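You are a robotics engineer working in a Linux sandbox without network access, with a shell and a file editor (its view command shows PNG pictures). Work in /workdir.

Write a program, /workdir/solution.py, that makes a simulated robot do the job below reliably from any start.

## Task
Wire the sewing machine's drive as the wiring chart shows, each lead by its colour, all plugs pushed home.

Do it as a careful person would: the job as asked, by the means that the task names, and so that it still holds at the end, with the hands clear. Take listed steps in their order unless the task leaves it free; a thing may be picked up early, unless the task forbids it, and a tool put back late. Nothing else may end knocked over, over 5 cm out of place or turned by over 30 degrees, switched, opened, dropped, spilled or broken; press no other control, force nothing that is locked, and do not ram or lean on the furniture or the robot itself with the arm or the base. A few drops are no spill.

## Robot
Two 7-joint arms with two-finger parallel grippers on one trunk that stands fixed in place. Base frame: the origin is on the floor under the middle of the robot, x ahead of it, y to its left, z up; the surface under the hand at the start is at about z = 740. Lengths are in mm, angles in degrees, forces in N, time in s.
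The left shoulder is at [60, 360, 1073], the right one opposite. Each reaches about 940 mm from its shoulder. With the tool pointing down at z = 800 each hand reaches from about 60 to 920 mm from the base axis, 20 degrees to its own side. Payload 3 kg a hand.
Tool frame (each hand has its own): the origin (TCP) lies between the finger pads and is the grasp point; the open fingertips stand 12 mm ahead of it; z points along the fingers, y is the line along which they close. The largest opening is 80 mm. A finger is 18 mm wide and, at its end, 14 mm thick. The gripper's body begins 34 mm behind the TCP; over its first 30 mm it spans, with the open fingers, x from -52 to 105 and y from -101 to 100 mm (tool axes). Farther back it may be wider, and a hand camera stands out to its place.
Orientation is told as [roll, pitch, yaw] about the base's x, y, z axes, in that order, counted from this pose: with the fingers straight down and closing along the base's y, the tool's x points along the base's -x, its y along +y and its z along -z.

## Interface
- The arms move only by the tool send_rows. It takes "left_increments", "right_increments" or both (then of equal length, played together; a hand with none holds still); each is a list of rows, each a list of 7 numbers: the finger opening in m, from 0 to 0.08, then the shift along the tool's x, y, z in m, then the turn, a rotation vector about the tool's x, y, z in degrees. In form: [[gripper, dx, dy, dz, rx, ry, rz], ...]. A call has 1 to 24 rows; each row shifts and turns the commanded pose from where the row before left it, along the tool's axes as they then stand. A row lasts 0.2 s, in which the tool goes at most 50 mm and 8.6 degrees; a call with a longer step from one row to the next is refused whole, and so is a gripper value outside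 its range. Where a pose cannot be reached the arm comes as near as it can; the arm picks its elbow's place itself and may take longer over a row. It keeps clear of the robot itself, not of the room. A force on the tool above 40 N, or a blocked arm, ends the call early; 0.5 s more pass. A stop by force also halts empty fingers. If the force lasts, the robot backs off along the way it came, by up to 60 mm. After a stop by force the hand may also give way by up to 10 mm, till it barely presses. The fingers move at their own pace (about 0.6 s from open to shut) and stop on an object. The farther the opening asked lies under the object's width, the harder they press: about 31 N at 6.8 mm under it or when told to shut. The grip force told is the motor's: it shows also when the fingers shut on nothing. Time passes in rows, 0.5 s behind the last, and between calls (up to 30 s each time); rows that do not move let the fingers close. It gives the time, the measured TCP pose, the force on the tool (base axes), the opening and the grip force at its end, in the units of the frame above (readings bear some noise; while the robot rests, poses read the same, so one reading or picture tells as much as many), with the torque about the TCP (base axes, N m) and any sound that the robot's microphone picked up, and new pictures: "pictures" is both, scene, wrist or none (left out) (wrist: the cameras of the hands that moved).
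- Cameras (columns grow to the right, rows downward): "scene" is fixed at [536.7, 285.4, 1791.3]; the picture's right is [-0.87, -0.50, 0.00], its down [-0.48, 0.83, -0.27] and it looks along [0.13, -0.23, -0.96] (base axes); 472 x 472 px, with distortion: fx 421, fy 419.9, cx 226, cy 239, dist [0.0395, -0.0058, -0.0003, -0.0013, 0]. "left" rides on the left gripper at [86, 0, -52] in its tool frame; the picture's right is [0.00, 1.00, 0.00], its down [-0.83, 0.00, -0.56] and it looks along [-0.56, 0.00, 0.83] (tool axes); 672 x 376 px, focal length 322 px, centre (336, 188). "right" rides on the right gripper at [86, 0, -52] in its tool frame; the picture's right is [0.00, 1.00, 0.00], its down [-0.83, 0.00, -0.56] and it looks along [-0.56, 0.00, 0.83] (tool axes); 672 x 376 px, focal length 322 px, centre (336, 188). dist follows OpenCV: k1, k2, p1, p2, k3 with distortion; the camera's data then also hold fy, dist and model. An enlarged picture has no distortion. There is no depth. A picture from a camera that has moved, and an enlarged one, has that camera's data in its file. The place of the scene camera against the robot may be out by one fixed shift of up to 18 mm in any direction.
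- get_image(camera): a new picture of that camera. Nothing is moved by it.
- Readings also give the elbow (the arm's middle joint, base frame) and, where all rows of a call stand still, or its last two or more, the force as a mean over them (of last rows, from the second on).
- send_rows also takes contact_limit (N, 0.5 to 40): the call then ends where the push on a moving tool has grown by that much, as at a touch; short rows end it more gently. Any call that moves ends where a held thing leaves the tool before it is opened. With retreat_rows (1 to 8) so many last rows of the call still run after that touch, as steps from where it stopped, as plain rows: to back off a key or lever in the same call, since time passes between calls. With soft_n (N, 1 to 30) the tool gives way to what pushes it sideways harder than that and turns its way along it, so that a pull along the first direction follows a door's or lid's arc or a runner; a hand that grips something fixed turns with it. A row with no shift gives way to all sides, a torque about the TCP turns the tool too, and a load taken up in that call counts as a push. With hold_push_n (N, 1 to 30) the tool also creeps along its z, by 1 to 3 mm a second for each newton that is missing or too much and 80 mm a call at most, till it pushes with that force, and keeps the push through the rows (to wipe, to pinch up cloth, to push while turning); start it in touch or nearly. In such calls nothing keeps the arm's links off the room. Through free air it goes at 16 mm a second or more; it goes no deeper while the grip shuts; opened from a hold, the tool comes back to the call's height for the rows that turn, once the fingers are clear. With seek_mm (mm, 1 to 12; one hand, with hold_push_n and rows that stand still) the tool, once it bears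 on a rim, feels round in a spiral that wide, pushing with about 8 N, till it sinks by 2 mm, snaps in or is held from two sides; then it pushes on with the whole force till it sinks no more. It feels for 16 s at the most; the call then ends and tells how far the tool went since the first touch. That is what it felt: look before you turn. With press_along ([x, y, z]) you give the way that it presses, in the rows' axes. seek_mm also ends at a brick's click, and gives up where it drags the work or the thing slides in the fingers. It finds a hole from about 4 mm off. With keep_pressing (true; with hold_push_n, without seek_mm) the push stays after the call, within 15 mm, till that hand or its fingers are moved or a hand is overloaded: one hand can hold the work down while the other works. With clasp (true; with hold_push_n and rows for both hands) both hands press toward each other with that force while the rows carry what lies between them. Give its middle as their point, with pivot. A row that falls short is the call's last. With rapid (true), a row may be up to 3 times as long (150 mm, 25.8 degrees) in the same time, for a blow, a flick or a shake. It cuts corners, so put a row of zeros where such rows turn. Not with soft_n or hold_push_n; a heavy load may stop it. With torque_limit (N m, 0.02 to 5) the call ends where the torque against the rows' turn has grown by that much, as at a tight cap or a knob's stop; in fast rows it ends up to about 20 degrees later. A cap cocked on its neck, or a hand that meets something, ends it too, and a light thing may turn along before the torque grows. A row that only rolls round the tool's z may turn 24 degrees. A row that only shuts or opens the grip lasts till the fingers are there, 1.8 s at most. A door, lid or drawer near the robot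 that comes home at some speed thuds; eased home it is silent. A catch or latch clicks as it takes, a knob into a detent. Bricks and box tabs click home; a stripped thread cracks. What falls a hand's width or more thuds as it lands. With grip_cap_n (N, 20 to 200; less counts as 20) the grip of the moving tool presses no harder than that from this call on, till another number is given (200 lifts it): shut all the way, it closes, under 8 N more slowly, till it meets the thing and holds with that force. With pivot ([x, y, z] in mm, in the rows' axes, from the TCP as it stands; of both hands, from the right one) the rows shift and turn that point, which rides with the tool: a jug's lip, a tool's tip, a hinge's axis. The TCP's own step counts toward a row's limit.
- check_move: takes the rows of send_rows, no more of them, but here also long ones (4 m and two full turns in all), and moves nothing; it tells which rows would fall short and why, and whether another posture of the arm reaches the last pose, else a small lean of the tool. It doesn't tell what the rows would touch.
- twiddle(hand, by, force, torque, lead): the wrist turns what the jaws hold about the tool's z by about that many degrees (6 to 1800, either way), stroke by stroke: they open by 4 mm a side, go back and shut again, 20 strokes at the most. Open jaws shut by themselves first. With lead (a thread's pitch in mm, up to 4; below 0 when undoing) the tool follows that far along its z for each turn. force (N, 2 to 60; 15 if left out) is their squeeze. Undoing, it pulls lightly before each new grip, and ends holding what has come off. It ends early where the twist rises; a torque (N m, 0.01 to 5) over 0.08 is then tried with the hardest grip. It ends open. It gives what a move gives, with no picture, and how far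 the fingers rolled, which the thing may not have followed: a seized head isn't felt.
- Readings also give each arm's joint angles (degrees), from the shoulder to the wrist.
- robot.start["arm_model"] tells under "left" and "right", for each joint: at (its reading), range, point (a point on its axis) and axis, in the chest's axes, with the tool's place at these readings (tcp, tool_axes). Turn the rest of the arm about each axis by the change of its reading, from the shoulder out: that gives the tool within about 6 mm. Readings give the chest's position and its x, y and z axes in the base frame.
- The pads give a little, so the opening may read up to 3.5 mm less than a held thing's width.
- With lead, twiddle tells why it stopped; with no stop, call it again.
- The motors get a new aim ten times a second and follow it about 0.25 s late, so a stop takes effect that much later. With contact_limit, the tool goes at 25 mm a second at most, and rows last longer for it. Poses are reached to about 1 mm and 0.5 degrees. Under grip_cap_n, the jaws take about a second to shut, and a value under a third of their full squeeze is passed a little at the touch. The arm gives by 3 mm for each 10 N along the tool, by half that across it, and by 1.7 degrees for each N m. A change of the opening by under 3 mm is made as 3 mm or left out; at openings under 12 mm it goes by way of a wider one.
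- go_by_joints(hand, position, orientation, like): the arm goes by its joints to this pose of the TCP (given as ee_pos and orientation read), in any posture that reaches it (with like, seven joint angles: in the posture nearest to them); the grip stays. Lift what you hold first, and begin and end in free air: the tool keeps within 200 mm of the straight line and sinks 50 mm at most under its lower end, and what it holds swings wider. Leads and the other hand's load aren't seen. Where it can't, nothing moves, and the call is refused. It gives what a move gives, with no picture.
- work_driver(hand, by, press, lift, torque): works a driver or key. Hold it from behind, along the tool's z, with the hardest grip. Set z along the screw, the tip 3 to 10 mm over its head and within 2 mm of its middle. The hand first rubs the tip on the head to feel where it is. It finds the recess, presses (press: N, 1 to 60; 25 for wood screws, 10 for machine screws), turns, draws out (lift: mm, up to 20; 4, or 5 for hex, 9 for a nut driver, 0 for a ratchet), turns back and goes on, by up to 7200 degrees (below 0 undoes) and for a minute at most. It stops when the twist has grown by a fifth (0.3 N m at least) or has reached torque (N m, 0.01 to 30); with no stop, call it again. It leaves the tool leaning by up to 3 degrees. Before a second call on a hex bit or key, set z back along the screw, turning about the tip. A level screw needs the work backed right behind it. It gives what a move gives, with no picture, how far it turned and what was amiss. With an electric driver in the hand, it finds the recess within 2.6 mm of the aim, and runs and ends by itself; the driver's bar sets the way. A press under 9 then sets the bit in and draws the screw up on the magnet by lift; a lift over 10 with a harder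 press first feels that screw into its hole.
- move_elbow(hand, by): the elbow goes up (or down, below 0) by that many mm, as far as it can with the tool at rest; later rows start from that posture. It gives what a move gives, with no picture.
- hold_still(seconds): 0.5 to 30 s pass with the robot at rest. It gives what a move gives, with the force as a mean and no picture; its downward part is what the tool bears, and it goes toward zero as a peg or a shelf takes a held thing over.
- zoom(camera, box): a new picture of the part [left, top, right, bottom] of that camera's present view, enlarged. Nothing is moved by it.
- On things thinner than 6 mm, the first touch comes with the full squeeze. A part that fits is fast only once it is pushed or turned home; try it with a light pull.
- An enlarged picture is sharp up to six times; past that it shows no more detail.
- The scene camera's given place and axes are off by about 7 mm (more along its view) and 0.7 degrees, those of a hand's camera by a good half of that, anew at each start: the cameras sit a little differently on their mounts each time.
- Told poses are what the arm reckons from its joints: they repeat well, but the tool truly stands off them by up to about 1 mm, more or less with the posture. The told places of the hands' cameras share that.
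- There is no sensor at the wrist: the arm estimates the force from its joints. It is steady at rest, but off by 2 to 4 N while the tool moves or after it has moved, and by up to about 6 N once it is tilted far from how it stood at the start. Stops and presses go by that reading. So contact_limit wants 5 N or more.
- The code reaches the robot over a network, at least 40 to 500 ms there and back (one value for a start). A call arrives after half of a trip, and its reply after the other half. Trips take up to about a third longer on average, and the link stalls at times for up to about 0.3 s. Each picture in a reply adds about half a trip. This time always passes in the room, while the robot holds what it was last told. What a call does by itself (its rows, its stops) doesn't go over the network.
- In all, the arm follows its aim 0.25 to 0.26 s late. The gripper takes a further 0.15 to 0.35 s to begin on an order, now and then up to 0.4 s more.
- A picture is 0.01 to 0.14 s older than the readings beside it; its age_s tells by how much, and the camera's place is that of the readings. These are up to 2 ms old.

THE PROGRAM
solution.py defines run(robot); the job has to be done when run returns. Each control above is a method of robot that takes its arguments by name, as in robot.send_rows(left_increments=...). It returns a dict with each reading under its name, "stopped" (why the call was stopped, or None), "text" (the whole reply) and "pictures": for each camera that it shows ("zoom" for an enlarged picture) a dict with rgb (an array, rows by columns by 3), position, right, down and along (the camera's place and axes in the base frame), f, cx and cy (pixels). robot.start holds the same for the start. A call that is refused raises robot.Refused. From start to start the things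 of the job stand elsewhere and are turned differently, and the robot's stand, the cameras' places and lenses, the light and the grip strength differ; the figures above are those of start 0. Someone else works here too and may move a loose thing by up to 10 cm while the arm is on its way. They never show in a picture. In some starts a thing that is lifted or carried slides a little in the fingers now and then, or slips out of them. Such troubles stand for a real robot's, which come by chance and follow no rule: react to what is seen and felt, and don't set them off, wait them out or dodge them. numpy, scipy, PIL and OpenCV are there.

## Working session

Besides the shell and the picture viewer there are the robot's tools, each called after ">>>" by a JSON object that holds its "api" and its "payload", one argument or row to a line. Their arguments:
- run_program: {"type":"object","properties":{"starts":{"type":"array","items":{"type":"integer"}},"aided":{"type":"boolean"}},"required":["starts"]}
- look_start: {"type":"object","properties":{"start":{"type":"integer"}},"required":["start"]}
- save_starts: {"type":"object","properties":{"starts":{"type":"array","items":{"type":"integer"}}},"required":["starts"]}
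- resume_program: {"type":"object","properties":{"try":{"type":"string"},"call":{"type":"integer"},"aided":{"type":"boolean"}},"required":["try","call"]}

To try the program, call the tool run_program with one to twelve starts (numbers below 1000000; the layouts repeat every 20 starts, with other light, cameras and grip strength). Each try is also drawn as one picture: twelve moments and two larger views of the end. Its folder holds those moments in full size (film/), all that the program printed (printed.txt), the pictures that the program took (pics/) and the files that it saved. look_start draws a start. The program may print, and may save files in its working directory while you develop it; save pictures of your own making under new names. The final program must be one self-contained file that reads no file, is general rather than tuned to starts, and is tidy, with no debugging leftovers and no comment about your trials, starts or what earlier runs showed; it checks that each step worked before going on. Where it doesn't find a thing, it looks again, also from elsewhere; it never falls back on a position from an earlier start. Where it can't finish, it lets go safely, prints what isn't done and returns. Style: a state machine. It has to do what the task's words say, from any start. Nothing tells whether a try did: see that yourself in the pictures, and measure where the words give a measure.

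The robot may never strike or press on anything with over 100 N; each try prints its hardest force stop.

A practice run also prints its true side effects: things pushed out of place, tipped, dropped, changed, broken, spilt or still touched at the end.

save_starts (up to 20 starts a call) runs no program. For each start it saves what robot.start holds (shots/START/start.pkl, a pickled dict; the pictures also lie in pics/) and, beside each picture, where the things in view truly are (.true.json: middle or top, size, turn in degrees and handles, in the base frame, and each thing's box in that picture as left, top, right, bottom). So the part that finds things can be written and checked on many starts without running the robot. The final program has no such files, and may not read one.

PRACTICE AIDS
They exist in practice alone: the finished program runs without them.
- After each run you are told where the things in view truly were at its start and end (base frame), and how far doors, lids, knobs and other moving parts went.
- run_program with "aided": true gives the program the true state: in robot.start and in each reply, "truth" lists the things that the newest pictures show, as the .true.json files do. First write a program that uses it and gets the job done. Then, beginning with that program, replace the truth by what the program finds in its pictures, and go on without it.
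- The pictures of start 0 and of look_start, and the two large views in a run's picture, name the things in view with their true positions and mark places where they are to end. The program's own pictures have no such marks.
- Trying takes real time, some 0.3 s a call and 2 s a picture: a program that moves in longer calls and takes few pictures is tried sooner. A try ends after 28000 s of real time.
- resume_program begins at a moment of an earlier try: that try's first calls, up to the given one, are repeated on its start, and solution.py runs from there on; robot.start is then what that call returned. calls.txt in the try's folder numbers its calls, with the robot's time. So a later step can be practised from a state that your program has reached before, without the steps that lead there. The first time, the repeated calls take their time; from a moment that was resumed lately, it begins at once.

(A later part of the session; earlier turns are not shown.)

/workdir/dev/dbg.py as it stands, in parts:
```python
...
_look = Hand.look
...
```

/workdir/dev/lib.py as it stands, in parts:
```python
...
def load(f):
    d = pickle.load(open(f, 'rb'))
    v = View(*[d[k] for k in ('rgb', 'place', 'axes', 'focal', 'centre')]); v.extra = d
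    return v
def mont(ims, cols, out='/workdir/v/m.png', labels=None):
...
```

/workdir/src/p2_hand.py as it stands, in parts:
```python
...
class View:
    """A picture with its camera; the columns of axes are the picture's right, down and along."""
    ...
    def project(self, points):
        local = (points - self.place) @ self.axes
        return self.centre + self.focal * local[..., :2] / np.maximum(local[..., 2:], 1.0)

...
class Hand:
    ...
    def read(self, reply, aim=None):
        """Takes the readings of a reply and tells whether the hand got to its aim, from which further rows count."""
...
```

View /workdir/runs/030_start20/film.png

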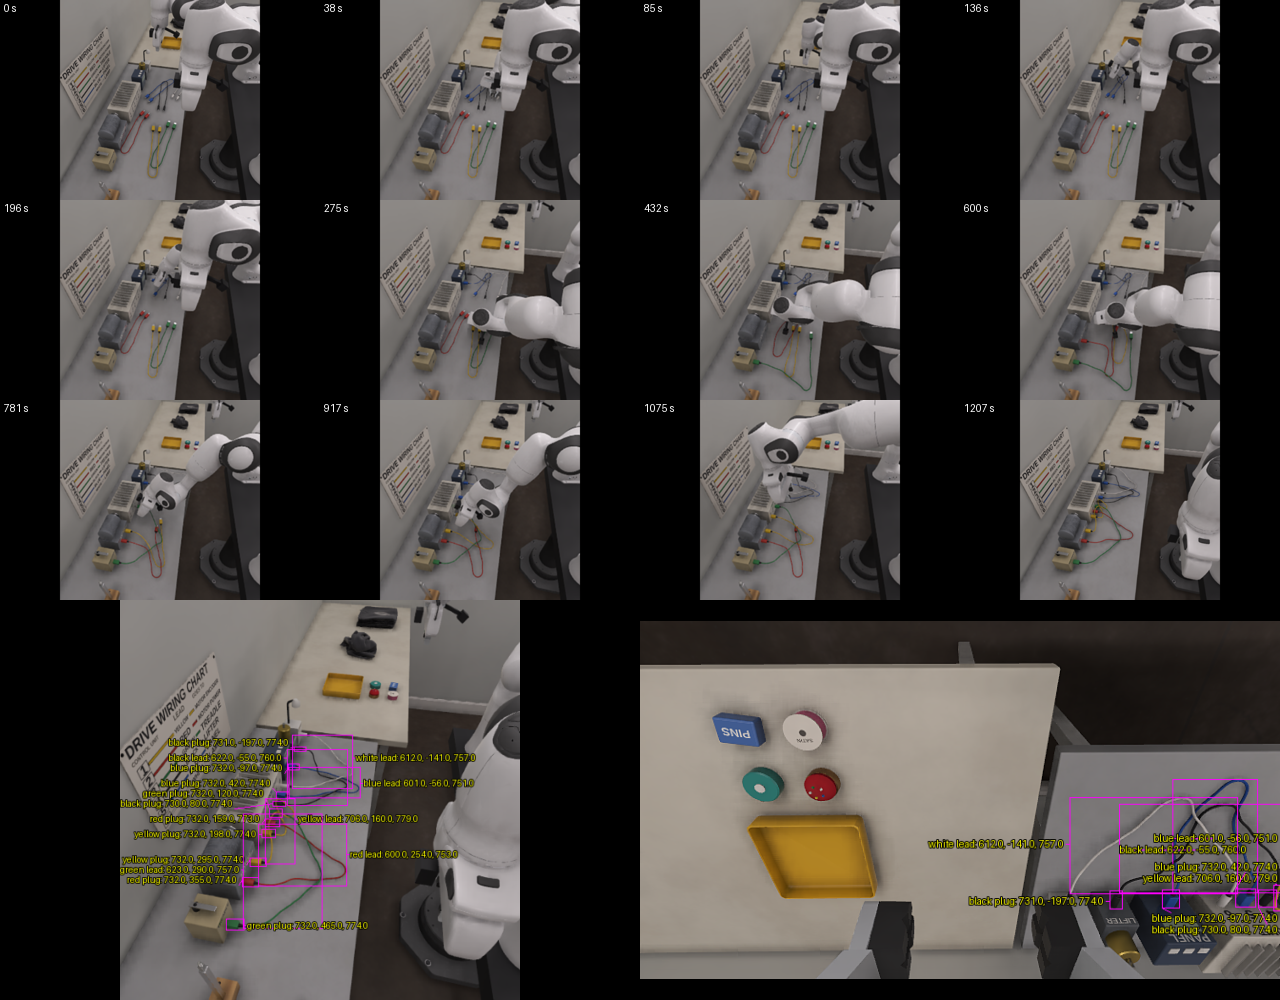

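```bash
cd /workdir && cat dev/t_chart.py && cat dev/lib.py && python dev/t_chart.py
```

```text
exec(open('/workdir/dev/lib.py').read())
ims=[]
for k in range(20):
    s=pickle.load(open(f'/workdir/shots/{k}/start.pkl','rb'))
    p=s['pictures']['scene']
    v=View(p['rgb'],np.array(p['position']),np.array([p['right'],p['down'],p['along']]).T,p['f'],np.array([p['cx'],p['cy']]))
    t=json.load(open(glob.glob(f'/workdir/shots/{k}/pics/*scene*.true.json')[0]))
    if k==0: print(str(t)[:1500])
    ims.append(p['rgb'][30:300,0:170])
mont([cv2.resize(i,None,fx=1.0,fy=1.0) for i in ims],10)
import pickle, glob, json, time, sys, os
for _f in sorted(glob.glob('/workdir/src/p[0-9]*.py')): exec(compile(open(_f).read(), _f, 'exec'))
np.set_printoptions(precision=1, suppress=True, linewidth=200)
def load(f):
    d = pickle.load(open(f, 'rb'))
    v = View(*[d[k] for k in ('rgb', 'place', 'axes', 'focal', 'centre')]); v.extra = d
    return v
def mont(ims, cols, out='/workdir/v/m.png', labels=None):
    h = max(i.shape[0] for i in ims); w = max(i.shape[1] for i in ims)
    W = np.zeros((h * ((len(ims) + cols - 1) // cols), w * cols, 3), np.uint8)
    for k, i in enumerate(ims):
        i = np.nan_to_num(i)
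        if i.ndim == 2: i = np.dstack([i] * 3)
        i = np.ascontiguousarray(np.clip(i, 0, 255).astype(np.uint8))
        if labels: cv2.putText(i, str(labels[k]), (3, 14), cv2.FONT_HERSHEY_SIMPLEX, 0.5, (255, 0, 255), 1)
        W[k // cols * h:k // cols * h + i.shape[0], k % cols * w:k % cols * w + i.shape[1]] = i
    cv2.imwrite(out, W[..., ::-1])
{'time_s': 0.0, 'things': [{'name': 'red lead', 'centre': [710.0, 291.0, 743.0], 'corners': [[673.0, 181.0, 749.0], [706.0, 167.0, 749.0], [737.0, 397.0, 742.0], [712.0, 401.0, 742.0]], 'top_z': 749.0, 'box': [127, 275, 196, 359]}, {'name': 'red plug', 'centre': [697.0, 145.0, 749.0], 'size': [18.0, 18.0, 51.0], 'yaw': -23.0, 'tilt': 90, 'foot_top_z': [740.0, 758.0], 'box': [187, 263, 204, 277]}, {'name': 'red plug', 'centre': [664.0, 159.0, 749.0], 'size': [18.0, 18.0, 51.0], 'yaw': -23.0, 'tilt': 90, 'foot_top_z': [739.0, 759.0], 'box': [195, 274, 213, 288]}, {'name': 'yellow lead', 'centre': [574.0, 377.0, 744.0], 'corners': [[548.0, 483.0, 743.0], [571.0, 258.0, 747.0], [606.0, 258.0, 747.0], [575.0, 482.0, 742.0]], 'top_z': 747.0, 'box': [165, 328, 217, 428]}, {'name': 'yellow plug', 'centre': [609.0, 234.0, 747.0], 'size': [17.0, 14.0, 51.0], 'yaw': 8.0, 'tilt': 90, 'foot_top_z': [740.0, 754.0], 'box': [203, 308, 214, 329]}, {'name': 'yellow plug', 'centre': [573.0, 235.0, 747.0], 'size': [17.0, 14.0, 51.0], 'yaw': 5.0, 'tilt': 90, 'foot_top_z': [740.0, 754.0], 'box': [215, 315, 227, 335]}, {'name': 'green lead', 'centre': [541.0, 336.0, 743.0], 'corners': [[501.0, 222.0, 747.0], [536.0, 215.0, 747.0], [575.0, 439.0, 742.0], [549.0, 440.0, 742.0]], 'top_z': 747.0, 'box': [176, 326, 248, 409]}, {'name': 'green plug', 'centre': [532.0, 192.0, 747.0], 'size': [17.0, 14.0, 51.0], 'yaw': -9.0, 'tilt': 90, 'foot_top_z': [740.0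, 754.0], 'box': [236, 309, 251, 328]}, {'name': '
```

View /workdir/v/m.png

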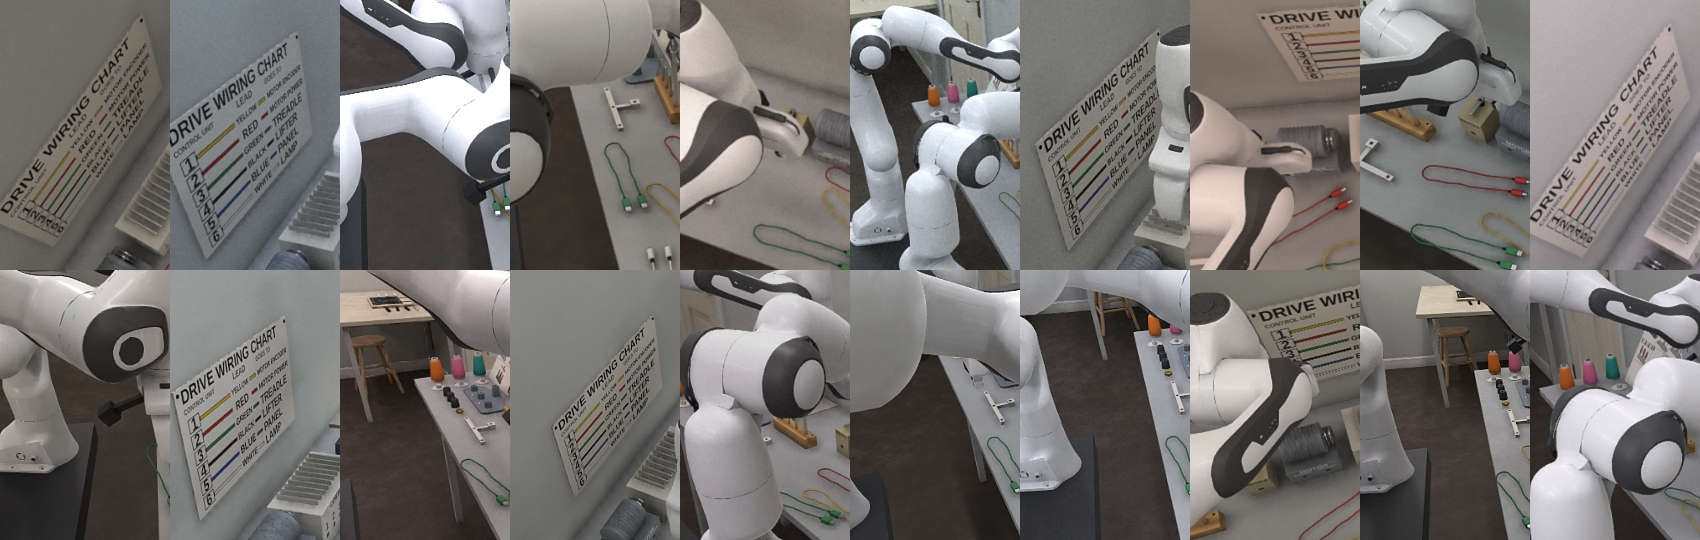

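```bash
cd /workdir && cat > dev/t_chart2.py <<'EOF'
exec(open('/workdir/dev/lib.py').read())
ims=[]
for k in range(20):
    s=pickle.load(open(f'/workdir/shots/{k}/start.pkl','rb')); p=s['pictures']['scene']
    v=View(p['rgb'],np.array(p['position']),np.array([p['right'],p['down'],p['along']]).T,p['f'],np.array([p['cx'],p['cy']]))
    run=(glob.glob(f'/workdir/runs/028_start{k}')+glob.glob(f'/workdir/runs/025_start{k}'))[0]
    d=pickle.load(open(sorted(glob.glob(run+'/*_look.pkl'))[0],'rb')); m=np.mean([d['sockets'][n] for n in '123456'],0)
    fr=[cv2.imread(f)[...,::-1] for f in sorted(glob.glob(run+'/film/*.png'))]
    fr=[f for f in fr if f.shape==p['rgb'].shape]
    im=fr[-1].astype(np.float32) if fr else p['rgb'].astype(np.float32)
    zz,yy=np.meshgrid(np.arange(1260,860,-1.6),m[1]+np.arange(290,-290,-1.6),indexing='ij')
    ims.append(cv2.remap(im,v.project(np.dstack([np.full_like(zz,m[0]+195),yy,zz])).astype(np.float32),None,cv2.INTER_CUBIC))
mont(ims,5,labels=range(20))
EOF
python dev/t_chart2.py
```

```text
(no output)
```

View /workdir/v/m.png

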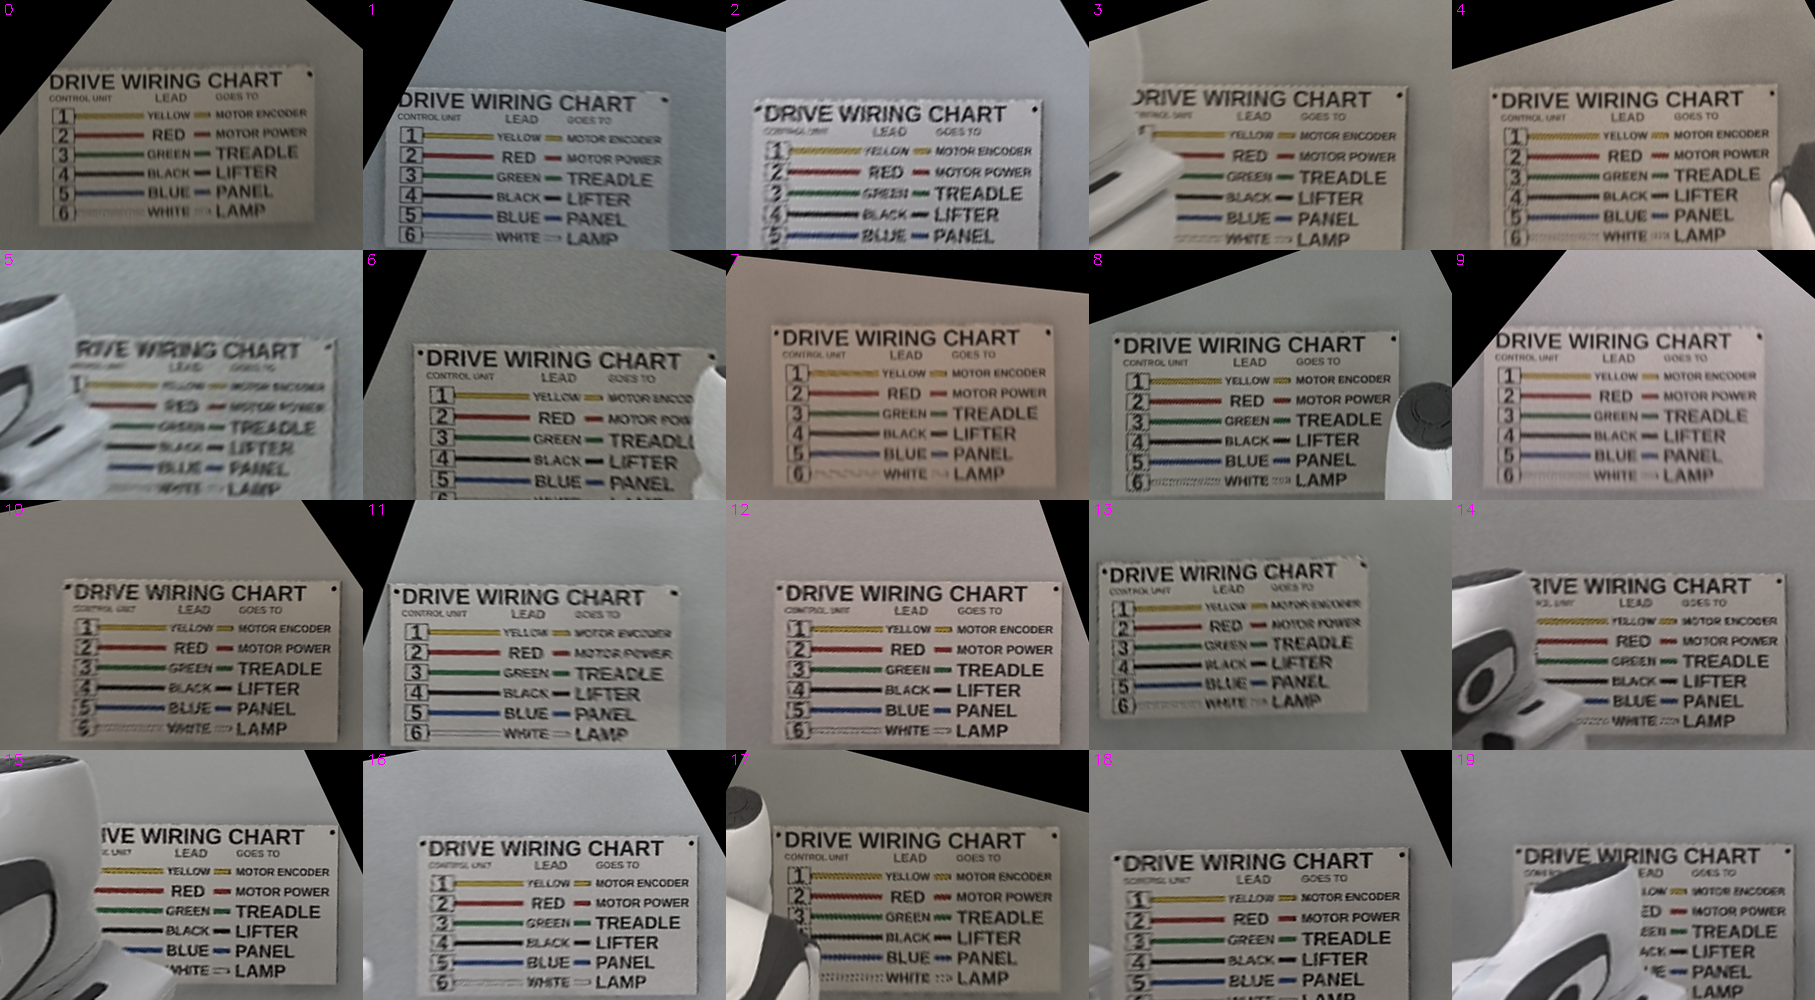

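>>> {"api": "run_program", "payload": {
  "starts": [30,31,34,35,36,37,38,39,40,44,45,52]
}}

```text
start 30: the program ran to its end; ended at 1510 s after 866 calls; force stops 0; side effects: drive yellow lead a on the floor; drive yellow lead b on the floor; picture: runs/033_start30/film.png
truly, at the start (base frame, mm): red lead middle [573.0, 264.0, 743.0]; red plug middle [594.0, 121.0, 749.0], turned 1.0 degrees; red plug middle [558.0, 120.0, 749.0], turned 1.0 degrees; yellow lead middle [468.0, 343.0, 743.0]; yellow plug middle [504.0, 203.0, 747.0], turned 7.0 degrees; yellow plug middle [468.0, 198.0, 747.0], turned 7.0 degrees; green lead middle [367.0, 245.0, 742.0]; green plug middle [420.0, 111.0, 747.0], turned 14.0 degrees; green plug middle [385.0, 102.0, 747.0], turned 14.0 degrees; blue lead middle [582.0, -154.0, 743.0]; blue plug middle [608.0, -13.0, 747.0], turned -2.0 degrees; blue plug middle [572.0, -9.0, 747.0], turned -3.0 degrees; black lead middle [525.0, -191.0, 744.0]; black plug middle [488.0, -52.0, 746.0], turned 23.0 degrees; black plug middle [457.0, -68.0, 746.0], turned 27.0 degrees; white lead middle [465.0, 2.0, 743.0]
truly, at the end (base frame, mm): red lead middle [501.0, 270.0, 753.0]; red plug middle [632.0, 355.0, 774.0], turned 90.0 degrees; red plug middle [632.0, 159.0, 774.0], turned 90.0 degrees; green lead middle [542.0, 298.0, 768.0]; green plug middle [632.0, 465.0, 774.0], turned 90.0 degrees; green plug middle [632.0, 120.0, 774.0], turned -90.0 degrees; blue lead middle [498.0, -47.0, 755.0]; blue plug middle [632.0, -97.0, 774.0], turned -90.0 degrees; blue plug middle [632.0, 42.0, 774.0], turned -90.0 degrees; black lead middle [512.0, -66.0, 756.0]; black plug middle [631.0, -198.0, 774.0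], turned -90.0 degrees; black plug middle [631.0, 80.0, 774.0], turned -89.0 degrees; white lead middle [519.0, -116.0, 757.0]; white plug middle [631.0, -285.0, 774.0], turned -90.0 degrees; white plug middle [631.0, 3.0, 774.0], turned -90.0 degrees; square mast middle [600.0, 605.0, 856.0], turned -90.0 degrees
END t=1509 vacant ['1', 'encoder'] tries 27 troubles 1

start 31: the program ran to its end; ended at 1265 s after 778 calls; force stops 0; side effects: none; picture: runs/033_start31/film.png
truly, at the start (base frame, mm): red lead middle [575.0, 266.0, 743.0]; red plug middle [612.0, 127.0, 749.0], turned 8.0 degrees; red plug middle [577.0, 122.0, 749.0], turned 8.0 degrees; yellow lead middle [524.0, 118.0, 743.0]; yellow plug middle [519.0, -28.0, 747.0], turned -17.0 degrees; yellow plug middle [485.0, -17.0, 747.0], turned -17.0 degrees; green lead middle [371.0, 140.0, 742.0]; green plug middle [436.0, 11.0, 747.0], turned 19.0 degrees; green plug middle [402.0, -1.0, 747.0], turned 19.0 degrees; blue lead middle [614.0, -299.0, 743.0]; blue plug middle [597.0, -153.0, 747.0], turned 26.0 degrees; blue plug middle [565.0, -169.0, 747.0], turned 26.0 degrees; black lead middle [526.0, -186.0, 743.0]; black plug middle [594.0, -60.0, 746.0], turned -4.0 degrees; black plug middle [559.0, -58.0, 746.0], turned -4.0 degrees; white lead middle [446.0, -264.0, 743.0]
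truly, at the end (base frame, mm): red lead middle [499.0, 109.0, 753.0]; red plug middle [632.0, 205.0, 774.0], turned 90.0 degrees; red plug middle [632.0, 9.0, 774.0], turned 90.0 degrees; yellow lead middle [548.0, 42.0, 789.0]; yellow plug middle [632.0, 144.0, 774.0], turned 92.0 degrees; yellow plug middle [632.0, 48.0, 774.0], turned 89.0 degrees; green lead middle [579.0, 115.0, 774.0]; green plug middle [632.0, 314.0, 774.0], turned 92.0 degrees; green plug middle [632.0, -29.0, 773.0], turned 88.0 degrees; blue lead middle [496.0, -168.0, 755.0]; blue plug middle [632.0, -246.0, 774.0], turned -91.0 degrees; blue plug middle [632.0, -108.0, 774.0], turned -90.0 degrees; black lead middle [517.0, -198.0, 752.0]; black plug middle [631.0, -348.0, 773.0], turned -91.0 degrees; black plug middle [631.0, -69.0, 774.0], turned -90.0 degrees; white lead middle [512.0, -291.0, 754.0]
END t=1265 vacant [] tries 20 troubles 3

start 34: the program ran to its end; ended at 1452 s after 722 calls; force stops 0; side effects: none; picture: runs/033_start34/film.png
truly, at the start (base frame, mm): red lead middle [605.0, 222.0, 743.0]; red plug middle [639.0, 82.0, 749.0], turned 6.0 degrees; red plug middle [603.0, 78.0, 749.0], turned 6.0 degrees; yellow lead middle [509.0, 154.0, 743.0]; yellow plug middle [554.0, 28.0, 747.0], turned 33.0 degrees; yellow plug middle [524.0, 9.0, 747.0], turned 33.0 degrees; green lead middle [432.0, 234.0, 743.0]; green plug middle [488.0, 101.0, 747.0], turned 16.0 degrees; green plug middle [454.0, 91.0, 747.0], turned 16.0 degrees; blue lead middle [664.0, -297.0, 743.0]; blue plug middle [654.0, -151.0, 747.0], turned 23.0 degrees; blue plug middle [620.0, -165.0, 747.0], turned 23.0 degrees; black lead middle [579.0, -167.0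, 743.0]; black plug middle [658.0, -46.0, 746.0], turned -12.0 degrees; black plug middle [623.0, -38.0, 746.0], turned -12.0 degrees; white lead middle [423.0, -278.0, 743.0]
truly, at the end (base frame, mm): red lead middle [554.0, 168.0, 753.0]; red plug middle [682.0, 255.0, 774.0], turned 90.0 degrees; red plug middle [682.0, 59.0, 774.0], turned 90.0 degrees; yellow lead middle [546.0, 173.0, 754.0]; yellow plug middle [682.0, 195.0, 774.0], turned 90.0 degrees; yellow plug middle [682.0, 97.0, 774.0], turned 90.0 degrees; green lead middle [577.0, 194.0, 758.0]; green plug middle [682.0, 365.0, 774.0], turned 91.0 degrees; green plug middle [682.0, 19.0, 774.0], turned 90.0 degrees; blue lead middle [547.0, -139.0, 751.0]; blue plug middle [682.0, -197.0, 774.0], turned -90.0 degrees; blue plug middle [682.0, -58.0, 774.0], turned -90.0 degrees; black lead middle [563.0, -151.0, 755.0]; black plug middle [681.0, -298.0, 774.0], turned -90.0 degrees; black plug middle [681.0, -20.0, 774.0], turned -89.0 degrees; white lead middle [562.0, -242.0, 755.0]
END t=1451 vacant [] tries 18 troubles 0

start 35: the program ran to its end; ended at 1274 s after 870 calls; force stops 0; side effects: none; picture: runs/033_start35/film.png
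truly, at the start (base frame, mm): red lead middle [713.0, 298.0, 743.0]; red plug middle [699.0, 152.0, 749.0], turned -27.0 degrees; red plug middle [667.0, 169.0, 749.0], turned -27.0 degrees; yellow lead middle [589.0, 234.0, 743.0]; yellow plug middle [560.0, 92.0, 747.0], turned -19.0 degrees; yellow plug middle [526.0, 104.0, 747.0], turned -19.0 degrees; green lead middle [497.0, 413.0, 743.0]; green plug middle [522.0, 271.0, 747.0], turned 3.0 degrees; green plug middle [486.0, 270.0, 747.0], turned 3.0 degrees; blue lead middle [642.0, -182.0, 743.0]; blue plug middle [680.0, -43.0, 747.0], turned -8.0 degrees; blue plug middle [645.0, -37.0, 747.0], turned -8.0 degrees; black lead middle [555.0, -129.0, 743.0]; black plug middle [600.0, 6.0, 746.0], turned -11.0 degrees; black plug middle [565.0, 13.0, 746.0], turned -11.0 degrees; white lead middle [492.0, -126.0, 743.0]
truly, at the end (base frame, mm): red lead middle [599.0, 253.0, 753.0]; red plug middle [732.0, 355.0, 774.0], turned 90.0 degrees; red plug middle [732.0, 159.0, 774.0], turned 90.0 degrees; yellow lead middle [592.0, 245.0, 755.0]; yellow plug middle [732.0, 295.0, 774.0], turned 90.0 degrees; yellow plug middle [732.0, 198.0, 774.0], turned 90.0 degrees; green lead middle [625.0, 294.0, 757.0]; green plug middle [732.0, 465.0, 774.0], turned 91.0 degrees; green plug middle [732.0, 120.0, 774.0], turned 88.0 degrees; blue lead middle [597.0, -46.0, 752.0]; blue plug middle [732.0, -97.0, 774.0], turned -89.0 degrees; blue plug middle [732.0, 42.0, 774.0], turned -90.0 degrees; black lead middle [610.0, -57.0, 756.0]; black plug middle [731.0, -198.0, 774.0], turned -90.0 degrees; black plug middle [731.0, 81.0, 774.0], turned -90.0 degrees; white lead middle [611.0, -142.0, 755.0]
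END t=1274 vacant [] tries 16 troubles 0

start 36: the program ran to its end; ended at 1189 s after 655 calls; force stops 0; side effects: none; picture: runs/033_start36/film.png
truly, at the start (base frame, mm): red lead middle [606.0, 200.0, 743.0]; red plug middle [584.0, 56.0, 749.0], turned -32.0 degrees; red plug middle [554.0, 75.0, 749.0], turned -32.0 degrees; yellow lead middle [519.0, 206.0, 743.0]; yellow plug middle [490.0, 65.0, 747.0], turned -19.0 degrees; yellow plug middle [456.0, 77.0, 747.0], turned -19.0 degrees; green lead middle [402.0, 306.0, 743.0]; green plug middle [436.0, 166.0, 747.0], turned 6.0 degrees; green plug middle [401.0, 162.0, 747.0], turned 6.0 degrees; blue lead middle [587.0, -201.0, 743.0]; blue plug middle [598.0, -55.0, 747.0], turned 12.0 degrees; blue plug middle [563.0, -63.0, 747.0], turned 12.0 degrees; black lead middle [461.0, -228.0, 743.0]; black plug middle [508.0, -94.0, 746.0], turned -12.0 degrees; black plug middle [473.0, -86.0, 746.0], turned -12.0 degrees; white lead middle [389.0, -202.0, 743.0]
truly, at the end (base frame, mm): red lead middle [497.0, 206.0, 756.0]; red plug middle [632.0, 305.0, 774.0], turned 90.0 degrees; red plug middle [632.0, 109.0, 774.0], turned 90.0 degrees; yellow lead middle [493.0, 206.0, 753.0]; yellow plug middle [632.0, 246.0, 774.0], turned 90.0 degrees; yellow plug middle [632.0, 148.0, 774.0], turned 89.0 degrees; green lead middle [525.0, 243.0, 756.0]; green plug middle [632.0, 415.0, 774.0], turned 91.0 degrees; green plug middle [632.0, 70.0, 774.0], turned 88.0 degrees; blue lead middle [494.0, -83.0, 753.0]; blue plug middle [632.0, -147.0, 774.0], turned -88.0 degrees; blue plug middle [632.0, -8.0, 775.0], turned -89.0 degrees; black lead middle [510.0, -107.0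, 756.0]; black plug middle [631.0, -248.0, 774.0], turned -90.0 degrees; black plug middle [631.0, 30.0, 774.0], turned -89.0 degrees; white lead middle [512.0, -191.0, 756.0]
END t=1188 vacant [] tries 16 troubles 0

start 37: the program ran to its end; ended at 1160 s after 626 calls; force stops 0; side effects: none; picture: runs/033_start37/film.png
truly, at the start (base frame, mm): red lead middle [477.0, 154.0, 743.0]; red plug middle [546.0, 28.0, 749.0], turned 21.0 degrees; red plug middle [513.0, 14.0, 749.0], turned 21.0 degrees; yellow lead middle [398.0, 114.0, 743.0]; yellow plug middle [446.0, -25.0, 747.0], turned 15.0 degrees; yellow plug middle [410.0, -27.0, 747.0], turned 8.0 degrees; green lead middle [303.0, 191.0, 741.0]; green plug middle [365.0, 69.0, 747.0], turned 21.0 degrees; green plug middle [340.0, 47.0, 747.0], turned 13.0 degrees; blue lead middle [500.0, -362.0, 743.0]; blue plug middle [535.0, -222.0, 747.0], turned -7.0 degrees; blue plug middle [499.0, -217.0, 747.0], turned -7.0 degrees; black lead middle [449.0, -273.0, 743.0]; black plug middle [496.0, -138.0, 746.0], turned -12.0 degrees; black plug middle [461.0, -131.0, 746.0], turned -12.0 degrees; white lead middle [313.0, -375.0, 740.0]
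truly, at the end (base frame, mm): red lead middle [452.0, 120.0, 752.0]; red plug middle [582.0, 205.0, 774.0], turned 90.0 degrees; red plug middle [582.0, 9.0, 774.0], turned 90.0 degrees; yellow lead middle [444.0, 81.0, 754.0]; yellow plug middle [582.0, 145.0, 774.0], turned 91.0 degrees; yellow plug middle [582.0, 48.0, 774.0], turned 89.0 degrees; green lead middle [474.0, 143.0, 758.0]; green plug middle [582.0, 314.0, 774.0], turned 92.0 degrees; green plug middle [582.0, -30.0, 774.0], turned 88.0 degrees; blue lead middle [445.0, -193.0, 753.0]; blue plug middle [581.0, -247.0, 774.0], turned -89.0 degrees; blue plug middle [582.0, -108.0, 774.0], turned -90.0 degrees; black lead middle [460.0, -207.0, 756.0]; black plug middle [581.0, -348.0, 774.0], turned -90.0 degrees; black plug middle [581.0, -69.0, 774.0], turned -90.0 degrees; white lead middle [462.0, -291.0, 757.0]
END t=1159 vacant [] tries 15 troubles 0

start 38: the program ran to its end; ended at 1594 s after 874 calls; force stops 0; side effects: none; picture: runs/033_start38/film.png
truly, at the start (base frame, mm): red lead middle [541.0, 124.0, 743.0]; red plug middle [541.0, -19.0, 749.0], turned -5.0 degrees; red plug middle [505.0, -17.0, 749.0], turned -5.0 degrees; yellow lead middle [478.0, 306.0, 743.0]; yellow plug middle [514.0, 166.0, 747.0], turned 7.0 degrees; yellow plug middle [478.0, 162.0, 747.0], turned 7.0 degrees; green lead middle [390.0, 170.0, 743.0]; green plug middle [436.0, 33.0, 747.0], turned 11.0 degrees; green plug middle [401.0, 26.0, 747.0], turned 11.0 degrees; blue lead middle [536.0, -238.0, 743.0]; blue plug middle [580.0, -100.0, 747.0], turned -11.0 degrees; blue plug middle [545.0, -94.0, 747.0], turned -11.0 degrees; black lead middle [475.0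, -299.0, 743.0]; black plug middle [501.0, -159.0, 746.0], turned -3.0 degrees; black plug middle [465.0, -157.0, 746.0], turned -3.0 degrees; white lead middle [428.0, -183.0, 743.0]
truly, at the end (base frame, mm): red lead middle [501.0, 157.0, 753.0]; red plug middle [632.0, 255.0, 774.0], turned 90.0 degrees; red plug middle [632.0, 59.0, 774.0], turned 90.0 degrees; yellow lead middle [492.0, 149.0, 756.0]; yellow plug middle [632.0, 195.0, 774.0], turned 90.0 degrees; yellow plug middle [632.0, 98.0, 774.0], turned 89.0 degrees; green lead middle [525.0, 192.0, 758.0]; green plug middle [632.0, 365.0, 774.0], turned 91.0 degrees; green plug middle [632.0, 20.0, 774.0], turned 90.0 degrees; blue lead middle [497.0, -151.0, 756.0]; blue plug middle [633.0, -197.0, 774.0], turned -90.0 degrees; blue plug middle [632.0, -58.0, 774.0], turned -90.0 degrees; black lead middle [473.0, -339.0, 748.0]; black plug middle [631.0, -298.0, 774.0], turned -90.0 degrees; black plug middle [465.0, -185.0, 747.0], turned -16.0 degrees; white lead middle [511.0, -236.0, 759.0]
END t=1594 vacant ['4'] tries 29 troubles 15

start 39: the program ran to its end; ended at 1145 s after 719 calls; force stops 0; side effects: none; picture: runs/033_start39/film.png
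truly, at the start (base frame, mm): red lead middle [709.0, 181.0, 743.0]; red plug middle [707.0, 37.0, 749.0], turned -8.0 degrees; red plug middle [671.0, 42.0, 749.0], turned -8.0 degrees; yellow lead middle [551.0, 190.0, 743.0]; yellow plug middle [556.0, 47.0, 747.0], turned -4.0 degrees; yellow plug middle [520.0, 48.0, 747.0], turned -6.0 degrees; green lead middle [580.0, 274.0, 744.0]; green plug middle [637.0, 147.0, 747.0], turned 11.0 degrees; green plug middle [599.0, 125.0, 747.0], turned 14.0 degrees; blue lead middle [709.0, -267.0, 743.0]; blue plug middle [681.0, -123.0, 747.0], turned 36.0 degrees; blue plug middle [652.0, -144.0, 747.0], turned 36.0 degrees; black lead middle [614.0, -171.0, 743.0]; black plug middle [640.0, -33.0, 746.0], turned 29.0 degrees; black plug middle [609.0, -50.0, 746.0], turned 29.0 degrees; white lead middle [496.0, -166.0, 743.0]
truly, at the end (base frame, mm): red lead middle [613.0, 203.0, 754.0]; red plug middle [732.0, 305.0, 774.0], turned 90.0 degrees; red plug middle [732.0, 109.0, 774.0], turned 90.0 degrees; yellow lead middle [593.0, 209.0, 755.0]; yellow plug middle [732.0, 245.0, 774.0], turned 90.0 degrees; yellow plug middle [732.0, 148.0, 774.0], turned 90.0 degrees; green lead middle [626.0, 243.0, 756.0]; green plug middle [732.0, 415.0, 774.0], turned 90.0 degrees; green plug middle [732.0, 70.0, 774.0], turned 90.0 degrees; blue lead middle [596.0, -82.0, 752.0]; blue plug middle [732.0, -146.0, 774.0], turned -90.0 degrees; blue plug middle [732.0, -8.0, 774.0], turned -90.0 degrees; black lead middle [616.0, -96.0, 754.0]; black plug middle [731.0, -248.0, 774.0], turned -91.0 degrees; black plug middle [731.0, 31.0, 774.0], turned -90.0 degrees; white lead middle [612.0, -191.0, 756.0]
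END t=1144 vacant [] tries 19 troubles 2

start 40: the program ran to its end; ended at 1418 s after 749 calls; force stops 0; side effects: none; picture: runs/033_start40/film.png
truly, at the start (base frame, mm): red lead middle [710.0, 291.0, 743.0]; red plug middle [697.0, 145.0, 749.0], turned -23.0 degrees; red plug middle [664.0, 159.0, 749.0], turned -23.0 degrees; yellow lead middle [574.0, 376.0, 744.0]; yellow plug middle [609.0, 234.0, 747.0], turned 8.0 degrees; yellow plug middle [573.0, 235.0, 747.0], turned 5.0 degrees; green lead middle [541.0, 336.0, 743.0]; green plug middle [532.0, 192.0, 747.0], turned -9.0 degrees; green plug middle [497.0, 199.0, 747.0], turned -9.0 degrees; blue lead middle [617.0, -113.0, 744.0]; blue plug middle [700.0, -1.0, 747.0], turned -24.0 degrees; blue plug middle [668.0, 27.0, 747.0], turned -28.0 degrees; black lead middle [601.0, -61.0, 744.0]; black plug middle [609.0, 80.0, 746.0], turned 6.0 degrees; black plug middle [573.0, 80.0, 746.0], turned 1.0 degrees; white lead middle [481.0, -169.0, 743.0]
truly, at the end (base frame, mm): red lead middle [603.0, 249.0, 753.0]; red plug middle [732.0, 355.0, 774.0], turned 90.0 degrees; red plug middle [732.0, 159.0, 774.0], turned 90.0 degrees; yellow lead middle [593.0, 238.0, 753.0]; yellow plug middle [732.0, 295.0, 774.0], turned 90.0 degrees; yellow plug middle [732.0, 198.0, 774.0], turned 89.0 degrees; green lead middle [626.0, 295.0, 755.0]; green plug middle [732.0, 465.0, 774.0], turned 91.0 degrees; green plug middle [732.0, 120.0, 774.0], turned 89.0 degrees; blue lead middle [622.0, -46.0, 756.0]; blue plug middle [731.0, -97.0, 774.0], turned -89.0 degrees; blue plug middle [732.0, 42.0, 774.0], turned -90.0 degrees; black lead middle [630.0, -38.0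, 765.0]; black plug middle [731.0, -198.0, 774.0], turned -91.0 degrees; black plug middle [731.0, 80.0, 774.0], turned -90.0 degrees; white lead middle [612.0, -141.0, 756.0]
END t=1417 vacant [] tries 20 troubles 1

start 44: the program ran to its end; ended at 1118 s after 698 calls; force stops 0; side effects: drive yellow lead a on the floor; drive yellow lead b on the floor; picture: runs/033_start44/film.png
truly, at the start (base frame, mm): red lead middle [614.0, 191.0, 743.0]; red plug middle [606.0, 45.0, 749.0], turned -21.0 degrees; red plug middle [572.0, 58.0, 749.0], turned -21.0 degrees; yellow lead middle [521.0, 187.0, 743.0]; yellow plug middle [468.0, 53.0, 747.0], turned -29.0 degrees; yellow plug middle [436.0, 70.0, 747.0], turned -29.0 degrees; green lead middle [421.0, 297.0, 743.0]; green plug middle [442.0, 154.0, 747.0], turned 1.0 degrees; green plug middle [406.0, 153.0, 747.0], turned 1.0 degrees; blue lead middle [514.0, -188.0, 744.0]; blue plug middle [581.0, -60.0, 747.0], turned -20.0 degrees; blue plug middle [548.0, -48.0, 747.0], turned -20.0 degrees; black lead middle [482.0, -206.0, 745.0]; black plug middle [491.0, -62.0, 746.0], turned -3.0 degrees; black plug middle [464.0, -68.0, 746.0], turned -3.0 degrees; white lead middle [425.0, -243.0, 743.0]
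truly, at the end (base frame, mm): red lead middle [499.0, 200.0, 755.0]; red plug middle [632.0, 305.0, 774.0], turned 90.0 degrees; red plug middle [632.0, 109.0, 774.0], turned 90.0 degrees; yellow lead middle [139.0, 114.0, 104.0]; yellow plug middle [235.0, 177.0, 14.0], turned -41.0 degrees; yellow plug middle [184.0, 221.0, 16.0], turned -37.0 degrees; green lead middle [526.0, 243.0, 755.0]; green plug middle [632.0, 415.0, 774.0], turned 90.0 degrees; green plug middle [632.0, 70.0, 774.0], turned 90.0 degrees; blue lead middle [494.0, -78.0, 752.0]; blue plug middle [632.0, -147.0, 774.0], turned -89.0 degrees; blue plug middle [632.0, -8.0, 774.0], turned -90.0 degrees; black lead middle [510.0, -112.0, 755.0]; black plug middle [631.0, -248.0, 773.0], turned -90.0 degrees; black plug middle [631.0, 31.0, 774.0], turned -89.0 degrees; white lead middle [513.0, -189.0, 754.0]
END t=1118 vacant ['1', 'encoder'] tries 18 troubles 4

start 45: the program ran to its end; ended at 1331 s after 688 calls; force stops 0; side effects: none; picture: runs/033_start45/film.png
truly, at the start (base frame, mm): red lead middle [556.0, 190.0, 748.0]; red plug middle [524.0, 68.0, 749.0], turned 3.0 degrees; red plug middle [488.0, 67.0, 749.0], turned 3.0 degrees; yellow lead middle [559.0, 268.0, 743.0]; yellow plug middle [599.0, 129.0, 747.0], turned 9.0 degrees; yellow plug middle [563.0, 124.0, 747.0], turned 9.0 degrees; green lead middle [482.0, 279.0, 743.0]; green plug middle [514.0, 138.0, 747.0], turned 5.0 degrees; green plug middle [478.0, 135.0, 747.0], turned 5.0 degrees; blue lead middle [563.0, -194.0, 743.0]; blue plug middle [582.0, -51.0, 747.0], turned 0.0 degrees; blue plug middle [546.0, -51.0, 747.0], turned 0.0 degrees; black lead middle [463.0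, -173.0, 743.0]; black plug middle [502.0, -36.0, 746.0], turned -9.0 degrees; black plug middle [466.0, -31.0, 746.0], turned -9.0 degrees; white lead middle [344.0, -228.0, 728.0]
truly, at the end (base frame, mm): red lead middle [510.0, 239.0, 759.0]; red plug middle [632.0, 305.0, 774.0], turned 90.0 degrees; red plug middle [632.0, 109.0, 774.0], turned 90.0 degrees; yellow lead middle [495.0, 215.0, 753.0]; yellow plug middle [632.0, 245.0, 774.0], turned 91.0 degrees; yellow plug middle [632.0, 148.0, 774.0], turned 90.0 degrees; green lead middle [525.0, 243.0, 758.0]; green plug middle [632.0, 415.0, 774.0], turned 91.0 degrees; green plug middle [632.0, 70.0, 774.0], turned 89.0 degrees; blue lead middle [494.0, -79.0, 754.0]; blue plug middle [632.0, -147.0, 774.0], turned -90.0 degrees; blue plug middle [632.0, -8.0, 774.0], turned -89.0 degrees; black lead middle [510.0, -110.0, 754.0]; black plug middle [631.0, -248.0, 774.0], turned -90.0 degrees; black plug middle [631.0, 31.0, 774.0], turned -90.0 degrees; white lead middle [512.0, -191.0, 756.0]
END t=1331 vacant [] tries 16 troubles 0

start 52: the program ran to its end; ended at 1013 s after 638 calls; force stops 0; side effects: none; picture: runs/033_start52/film.png
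truly, at the start (base frame, mm): red lead middle [617.0, 180.0, 743.0]; red plug middle [668.0, 45.0, 749.0], turned 13.0 degrees; red plug middle [632.0, 37.0, 749.0], turned 13.0 degrees; yellow lead middle [617.0, 325.0, 744.0]; yellow plug middle [616.0, 181.0, 747.0], turned -8.0 degrees; yellow plug middle [580.0, 185.0, 747.0], turned -8.0 degrees; green lead middle [489.0, 352.0, 743.0]; green plug middle [534.0, 215.0, 747.0], turned 11.0 degrees; green plug middle [498.0, 208.0, 747.0], turned 11.0 degrees; blue lead middle [712.0, -171.0, 743.0]; blue plug middle [694.0, -25.0, 747.0], turned 29.0 degrees; blue plug middle [662.0, -43.0, 747.0], turned 29.0 degrees; black lead middle [541.0, -183.0, 744.0]; black plug middle [602.0, -51.0, 746.0], turned -17.0 degrees; black plug middle [568.0, -46.0, 746.0], turned -18.0 degrees; white lead middle [517.0, -212.0, 744.0]
truly, at the end (base frame, mm): red lead middle [634.0, 219.0, 763.0]; red plug middle [732.0, 305.0, 774.0], turned 90.0 degrees; red plug middle [732.0, 109.0, 774.0], turned -89.0 degrees; yellow lead middle [593.0, 212.0, 754.0]; yellow plug middle [732.0, 246.0, 774.0], turned 89.0 degrees; yellow plug middle [732.0, 148.0, 774.0], turned 90.0 degrees; green lead middle [626.0, 244.0, 758.0]; green plug middle [732.0, 415.0, 774.0], turned 90.0 degrees; green plug middle [732.0, 70.0, 774.0], turned 90.0 degrees; blue lead middle [596.0, -65.0, 752.0]; blue plug middle [732.0, -147.0, 774.0], turned -90.0 degrees; blue plug middle [732.0, -8.0, 774.0], turned -89.0 degrees; black lead middle [617.0, -135.0, 754.0]; black plug middle [731.0, -248.0, 774.0], turned -89.0 degrees; black plug middle [731.0, 31.0, 774.0], turned -90.0 degrees; white lead middle [629.0, -157.0, 757.0]
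END t=1013 vacant [] tries 16 troubles 0
```

```bash
cd /workdir; dev/s '033_start*' 260 | grep -E '^==|!!|UNHOOK|SHED|limit|behind|topple|thud|pop|take_back'
```

```text
== 033_start30
329 c198 green d226 y10 -76°  op25 c1.2 treadle !!c206 take: met green plug
622 c366 yellow d257 y108 -106° BODY sk-60 op54 c6.8 None |w16.5 |to d225 y101 -106° c1.0 <c382 thud>
1423 c808 blue d206 y10 118°  op25 c0.4 5 |w16.3 |h10.2 ok |gaps tre:-0.5 pow:-2.5 3:-1.0 2:-2.5 |gaps lam:-2.0 lif:0.5 pan:-1.5 6:-3.5 4:0.5 5:-1.0 !!c866 not done: the yellow lead is not in the socket 1 !!c866 not done: the yellow lead is not in the socket e
== 033_start31
1028 c633 red d165 y150 -66°  sk22 op52 c11.1 2 |w19.0 !!c648 move_aside: HELD
1076 c660 red d163 y145 -54°  sk-30 op56 c11.7 2 |w17.1 !!c675 carry: HELD <c684 thud> |UNHOOK c685 z148 |UNHOOK c694 z143
1156 c707 red d86 y49 -49°  op28 c10.1 2 |w16.7 !!c721 carry: HELD
== 033_start34
1298 c636 yellow d161 y-3 -62°  op25 c0.4 1 |w16.2 |h9.5 ok |gaps tre:0.0 pow:-2.0 enc:-2.0 2:-1.5 3:-0.5 1:-1.5 |gaps lam:0.5 lif:3.0 pan:0.5 4:2.5 5:1.5 6:0.5 |gaps pan:0.5 4:2.5 5:2.0 6:-0.5 |gaps lam:-0.5 lif:3.0 pan:-0.5 4:2.5 5:2.5 6:0.0 |behind -44.7(-0
== 033_start35
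945 c597 red d235 y134 -101°  op24 c0.4 2 |w17.1 |h9.6 ok |gaps tre:0.5 pow:-1.5 enc:-2.0 3:-0.5 1:-1.5 2:-2.0 |gaps lam:3.0 lif:4.0 pan:2.5 4:5.5 6:2.0 5:3.5 |gaps pan:2.5 4:5.0 6:4.5(+2.5) 5:4.5 |gaps lam:1.5 lif:5.0(+1.5) pan:2.5 6:3.0 5:4.5 |behind -45.(0.
== 033_start36
== 033_start37
== 033_start38
21 c13 white d200 y-39 98°  ln26 op19 c2.3 lamp |w11.6 |h7.5 ok |UNHOOK c48 z77
711 c393 black d296 y-199 90° CORD sk-180 ln10 op26 c8.4 None !!c401 take: the fingers missed the black plug SHORT REF… |UNHOOK c410 z60 SHORT REF REF
766 c428 black d294 y-198 90° CORD ln22 op26 c8.4 None !!c436 take: the fingers missed the black plug SHORT
802 c449 black d296 y-198 95° CORD sk15 ln10 op26 c8.6 None !!c456 take: the fingers missed the black plug
835 c465 black d294 y-198 90° CORD op18 c8.8 None !!c473 take: the fingers missed the black plug SHORT REF
875 c488 black d295 y-197 90° CORD sk-180 ln22 op18 c8.8 None !!c497 take: the fingers missed the black plug
911 c506 black d293 y-198 90° CORD sk-180 ln22 op18 c9.3 None !!c514 take: the fingers missed the black plug
943 c523 black d294 y-198 90° CORD op18 c9.3 None !!c531 take: the fingers missed the black plug SHORT
986 c545 black d294 y-198 90° CORD sk-30 ln22 op36 c9.3 None !!c553 take: the fingers missed the black plug SHORT
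1021 c566 black d294 y-198 90° CORD sk150 ln22 op36 c9.4 None !!c573 take: the fingers missed the black plug
1061 c582 black d294 y-197 90° CORD sk-150 ln22 op36 c9.5 None !!c592 take: the fingers missed the black plug
1100 c601 black d294 y-197 90° CORD sk-180 op18 c9.8 None !!c609 take: the fingers missed the black plug
1132 c618 black d294 y-197 90° CORD ln10 op18 c9.8 None !!c626 take: the fingers missed the black plug SHORT REF
1170 c640 black d293 y-198 90° CORD sk-30 ln10 op36 c9.8 None REF… !!c656 take: the fingers missed the black plug
1214 c665 black d294 y-198 90° CORD sk30 ln22 op36 c9.8 None !!c672 take: the fingers missed the black plug
1249 c681 black d293 y-198 90° CORD sk-150 ln10 op36 c9.8 None !!c688 take: the fingers missed the black plug
1511 c826 green d243 y32 -96°  op25 c0.4 3 |w16.2 |h8.9 ok |gaps tre:0.0 pow:-2.0 enc:-2.0 2:-2.0 1:-2.0 3:-0.5 |gaps lam:-3.0 lif:-0.5 pan:-1.0 6:-4.0 5:-1.0 !!c874 not done: the black lead is not in the socket 4
== 033_start39
260 c160 blue d117 y-210 127°  sk-38 op43 c2.8 panel |w16.2 !!c181 carry: HELD
822 c514 blue d176 y-191 138°  op25 c0.4 5 |w17.8 !!c527 move_aside: HELD
== 033_start40
773 c411 blue d40 y-125 76° BODY sk-60 ln22 op60 c8.0 None <c420 left the tool> |w30.0 |to d103 y-125 16° c2.8 <c433 thud>
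1127 c601 white d246 y-130 86°  op19 c0.3 6 !!c604 approach: the white moved
== 033_start44
461 c273 red d10 y-176 -90° CORD sk15 ln22 op26 c12.9 None |w2.6 <c285 thud> |to d254 y48 -30° c1.6
578 c341 white d268 y-223 67°  op19 c0.5 6 |w11.8 !!c357 carry: HELD
619 c368 white d246 y-211 68°  op19 c0.3 6 |w11.8 !!c382 carry: HELD
661 c394 white d252 y-212 66°  op31 c1.3 6 |w11.8 !!c410 carry: HELD
701 c421 white d244 y-209 69°  sk-22 op31 c1.8 6 |w11.8 !!c435 carry: HELD
1034 c641 black d179 y-143 71°  op19 c0.4 4 |w11.8 |h11.4 ok |gaps tre:0.0 pow:-2.0 3:-1.0 2:-2.0 |gaps lam:0.0 lif:2.5 pan:0.0 6:-1.5 5:2.0 4:2.0 !!c698 not done: the yellow lead is not in the socket 1 !!c698 not done: the yellow lead is not in the socket enc
== 033_start45
1188 c603 red d191 y149 -61°  op24 RUN-24 c4.8 2 |w16.8 REF |h10.5 ok |gaps tre:0.5 pow:-1.5 enc:-1.5 3:-1.0 1:-0.5(+2.0) 2:-1.5 |behind -40.9(-0.2,4.6) |gaps tre:0.5 pow:-1.5 enc:-1.5 3:-1.0 1:-1.0(+1.5) 2:-1.5 |gaps lam:-2.0 lif:0.0 pan:-1.5 6:-2.0 5:0.0 4:1
== 033_start52
```

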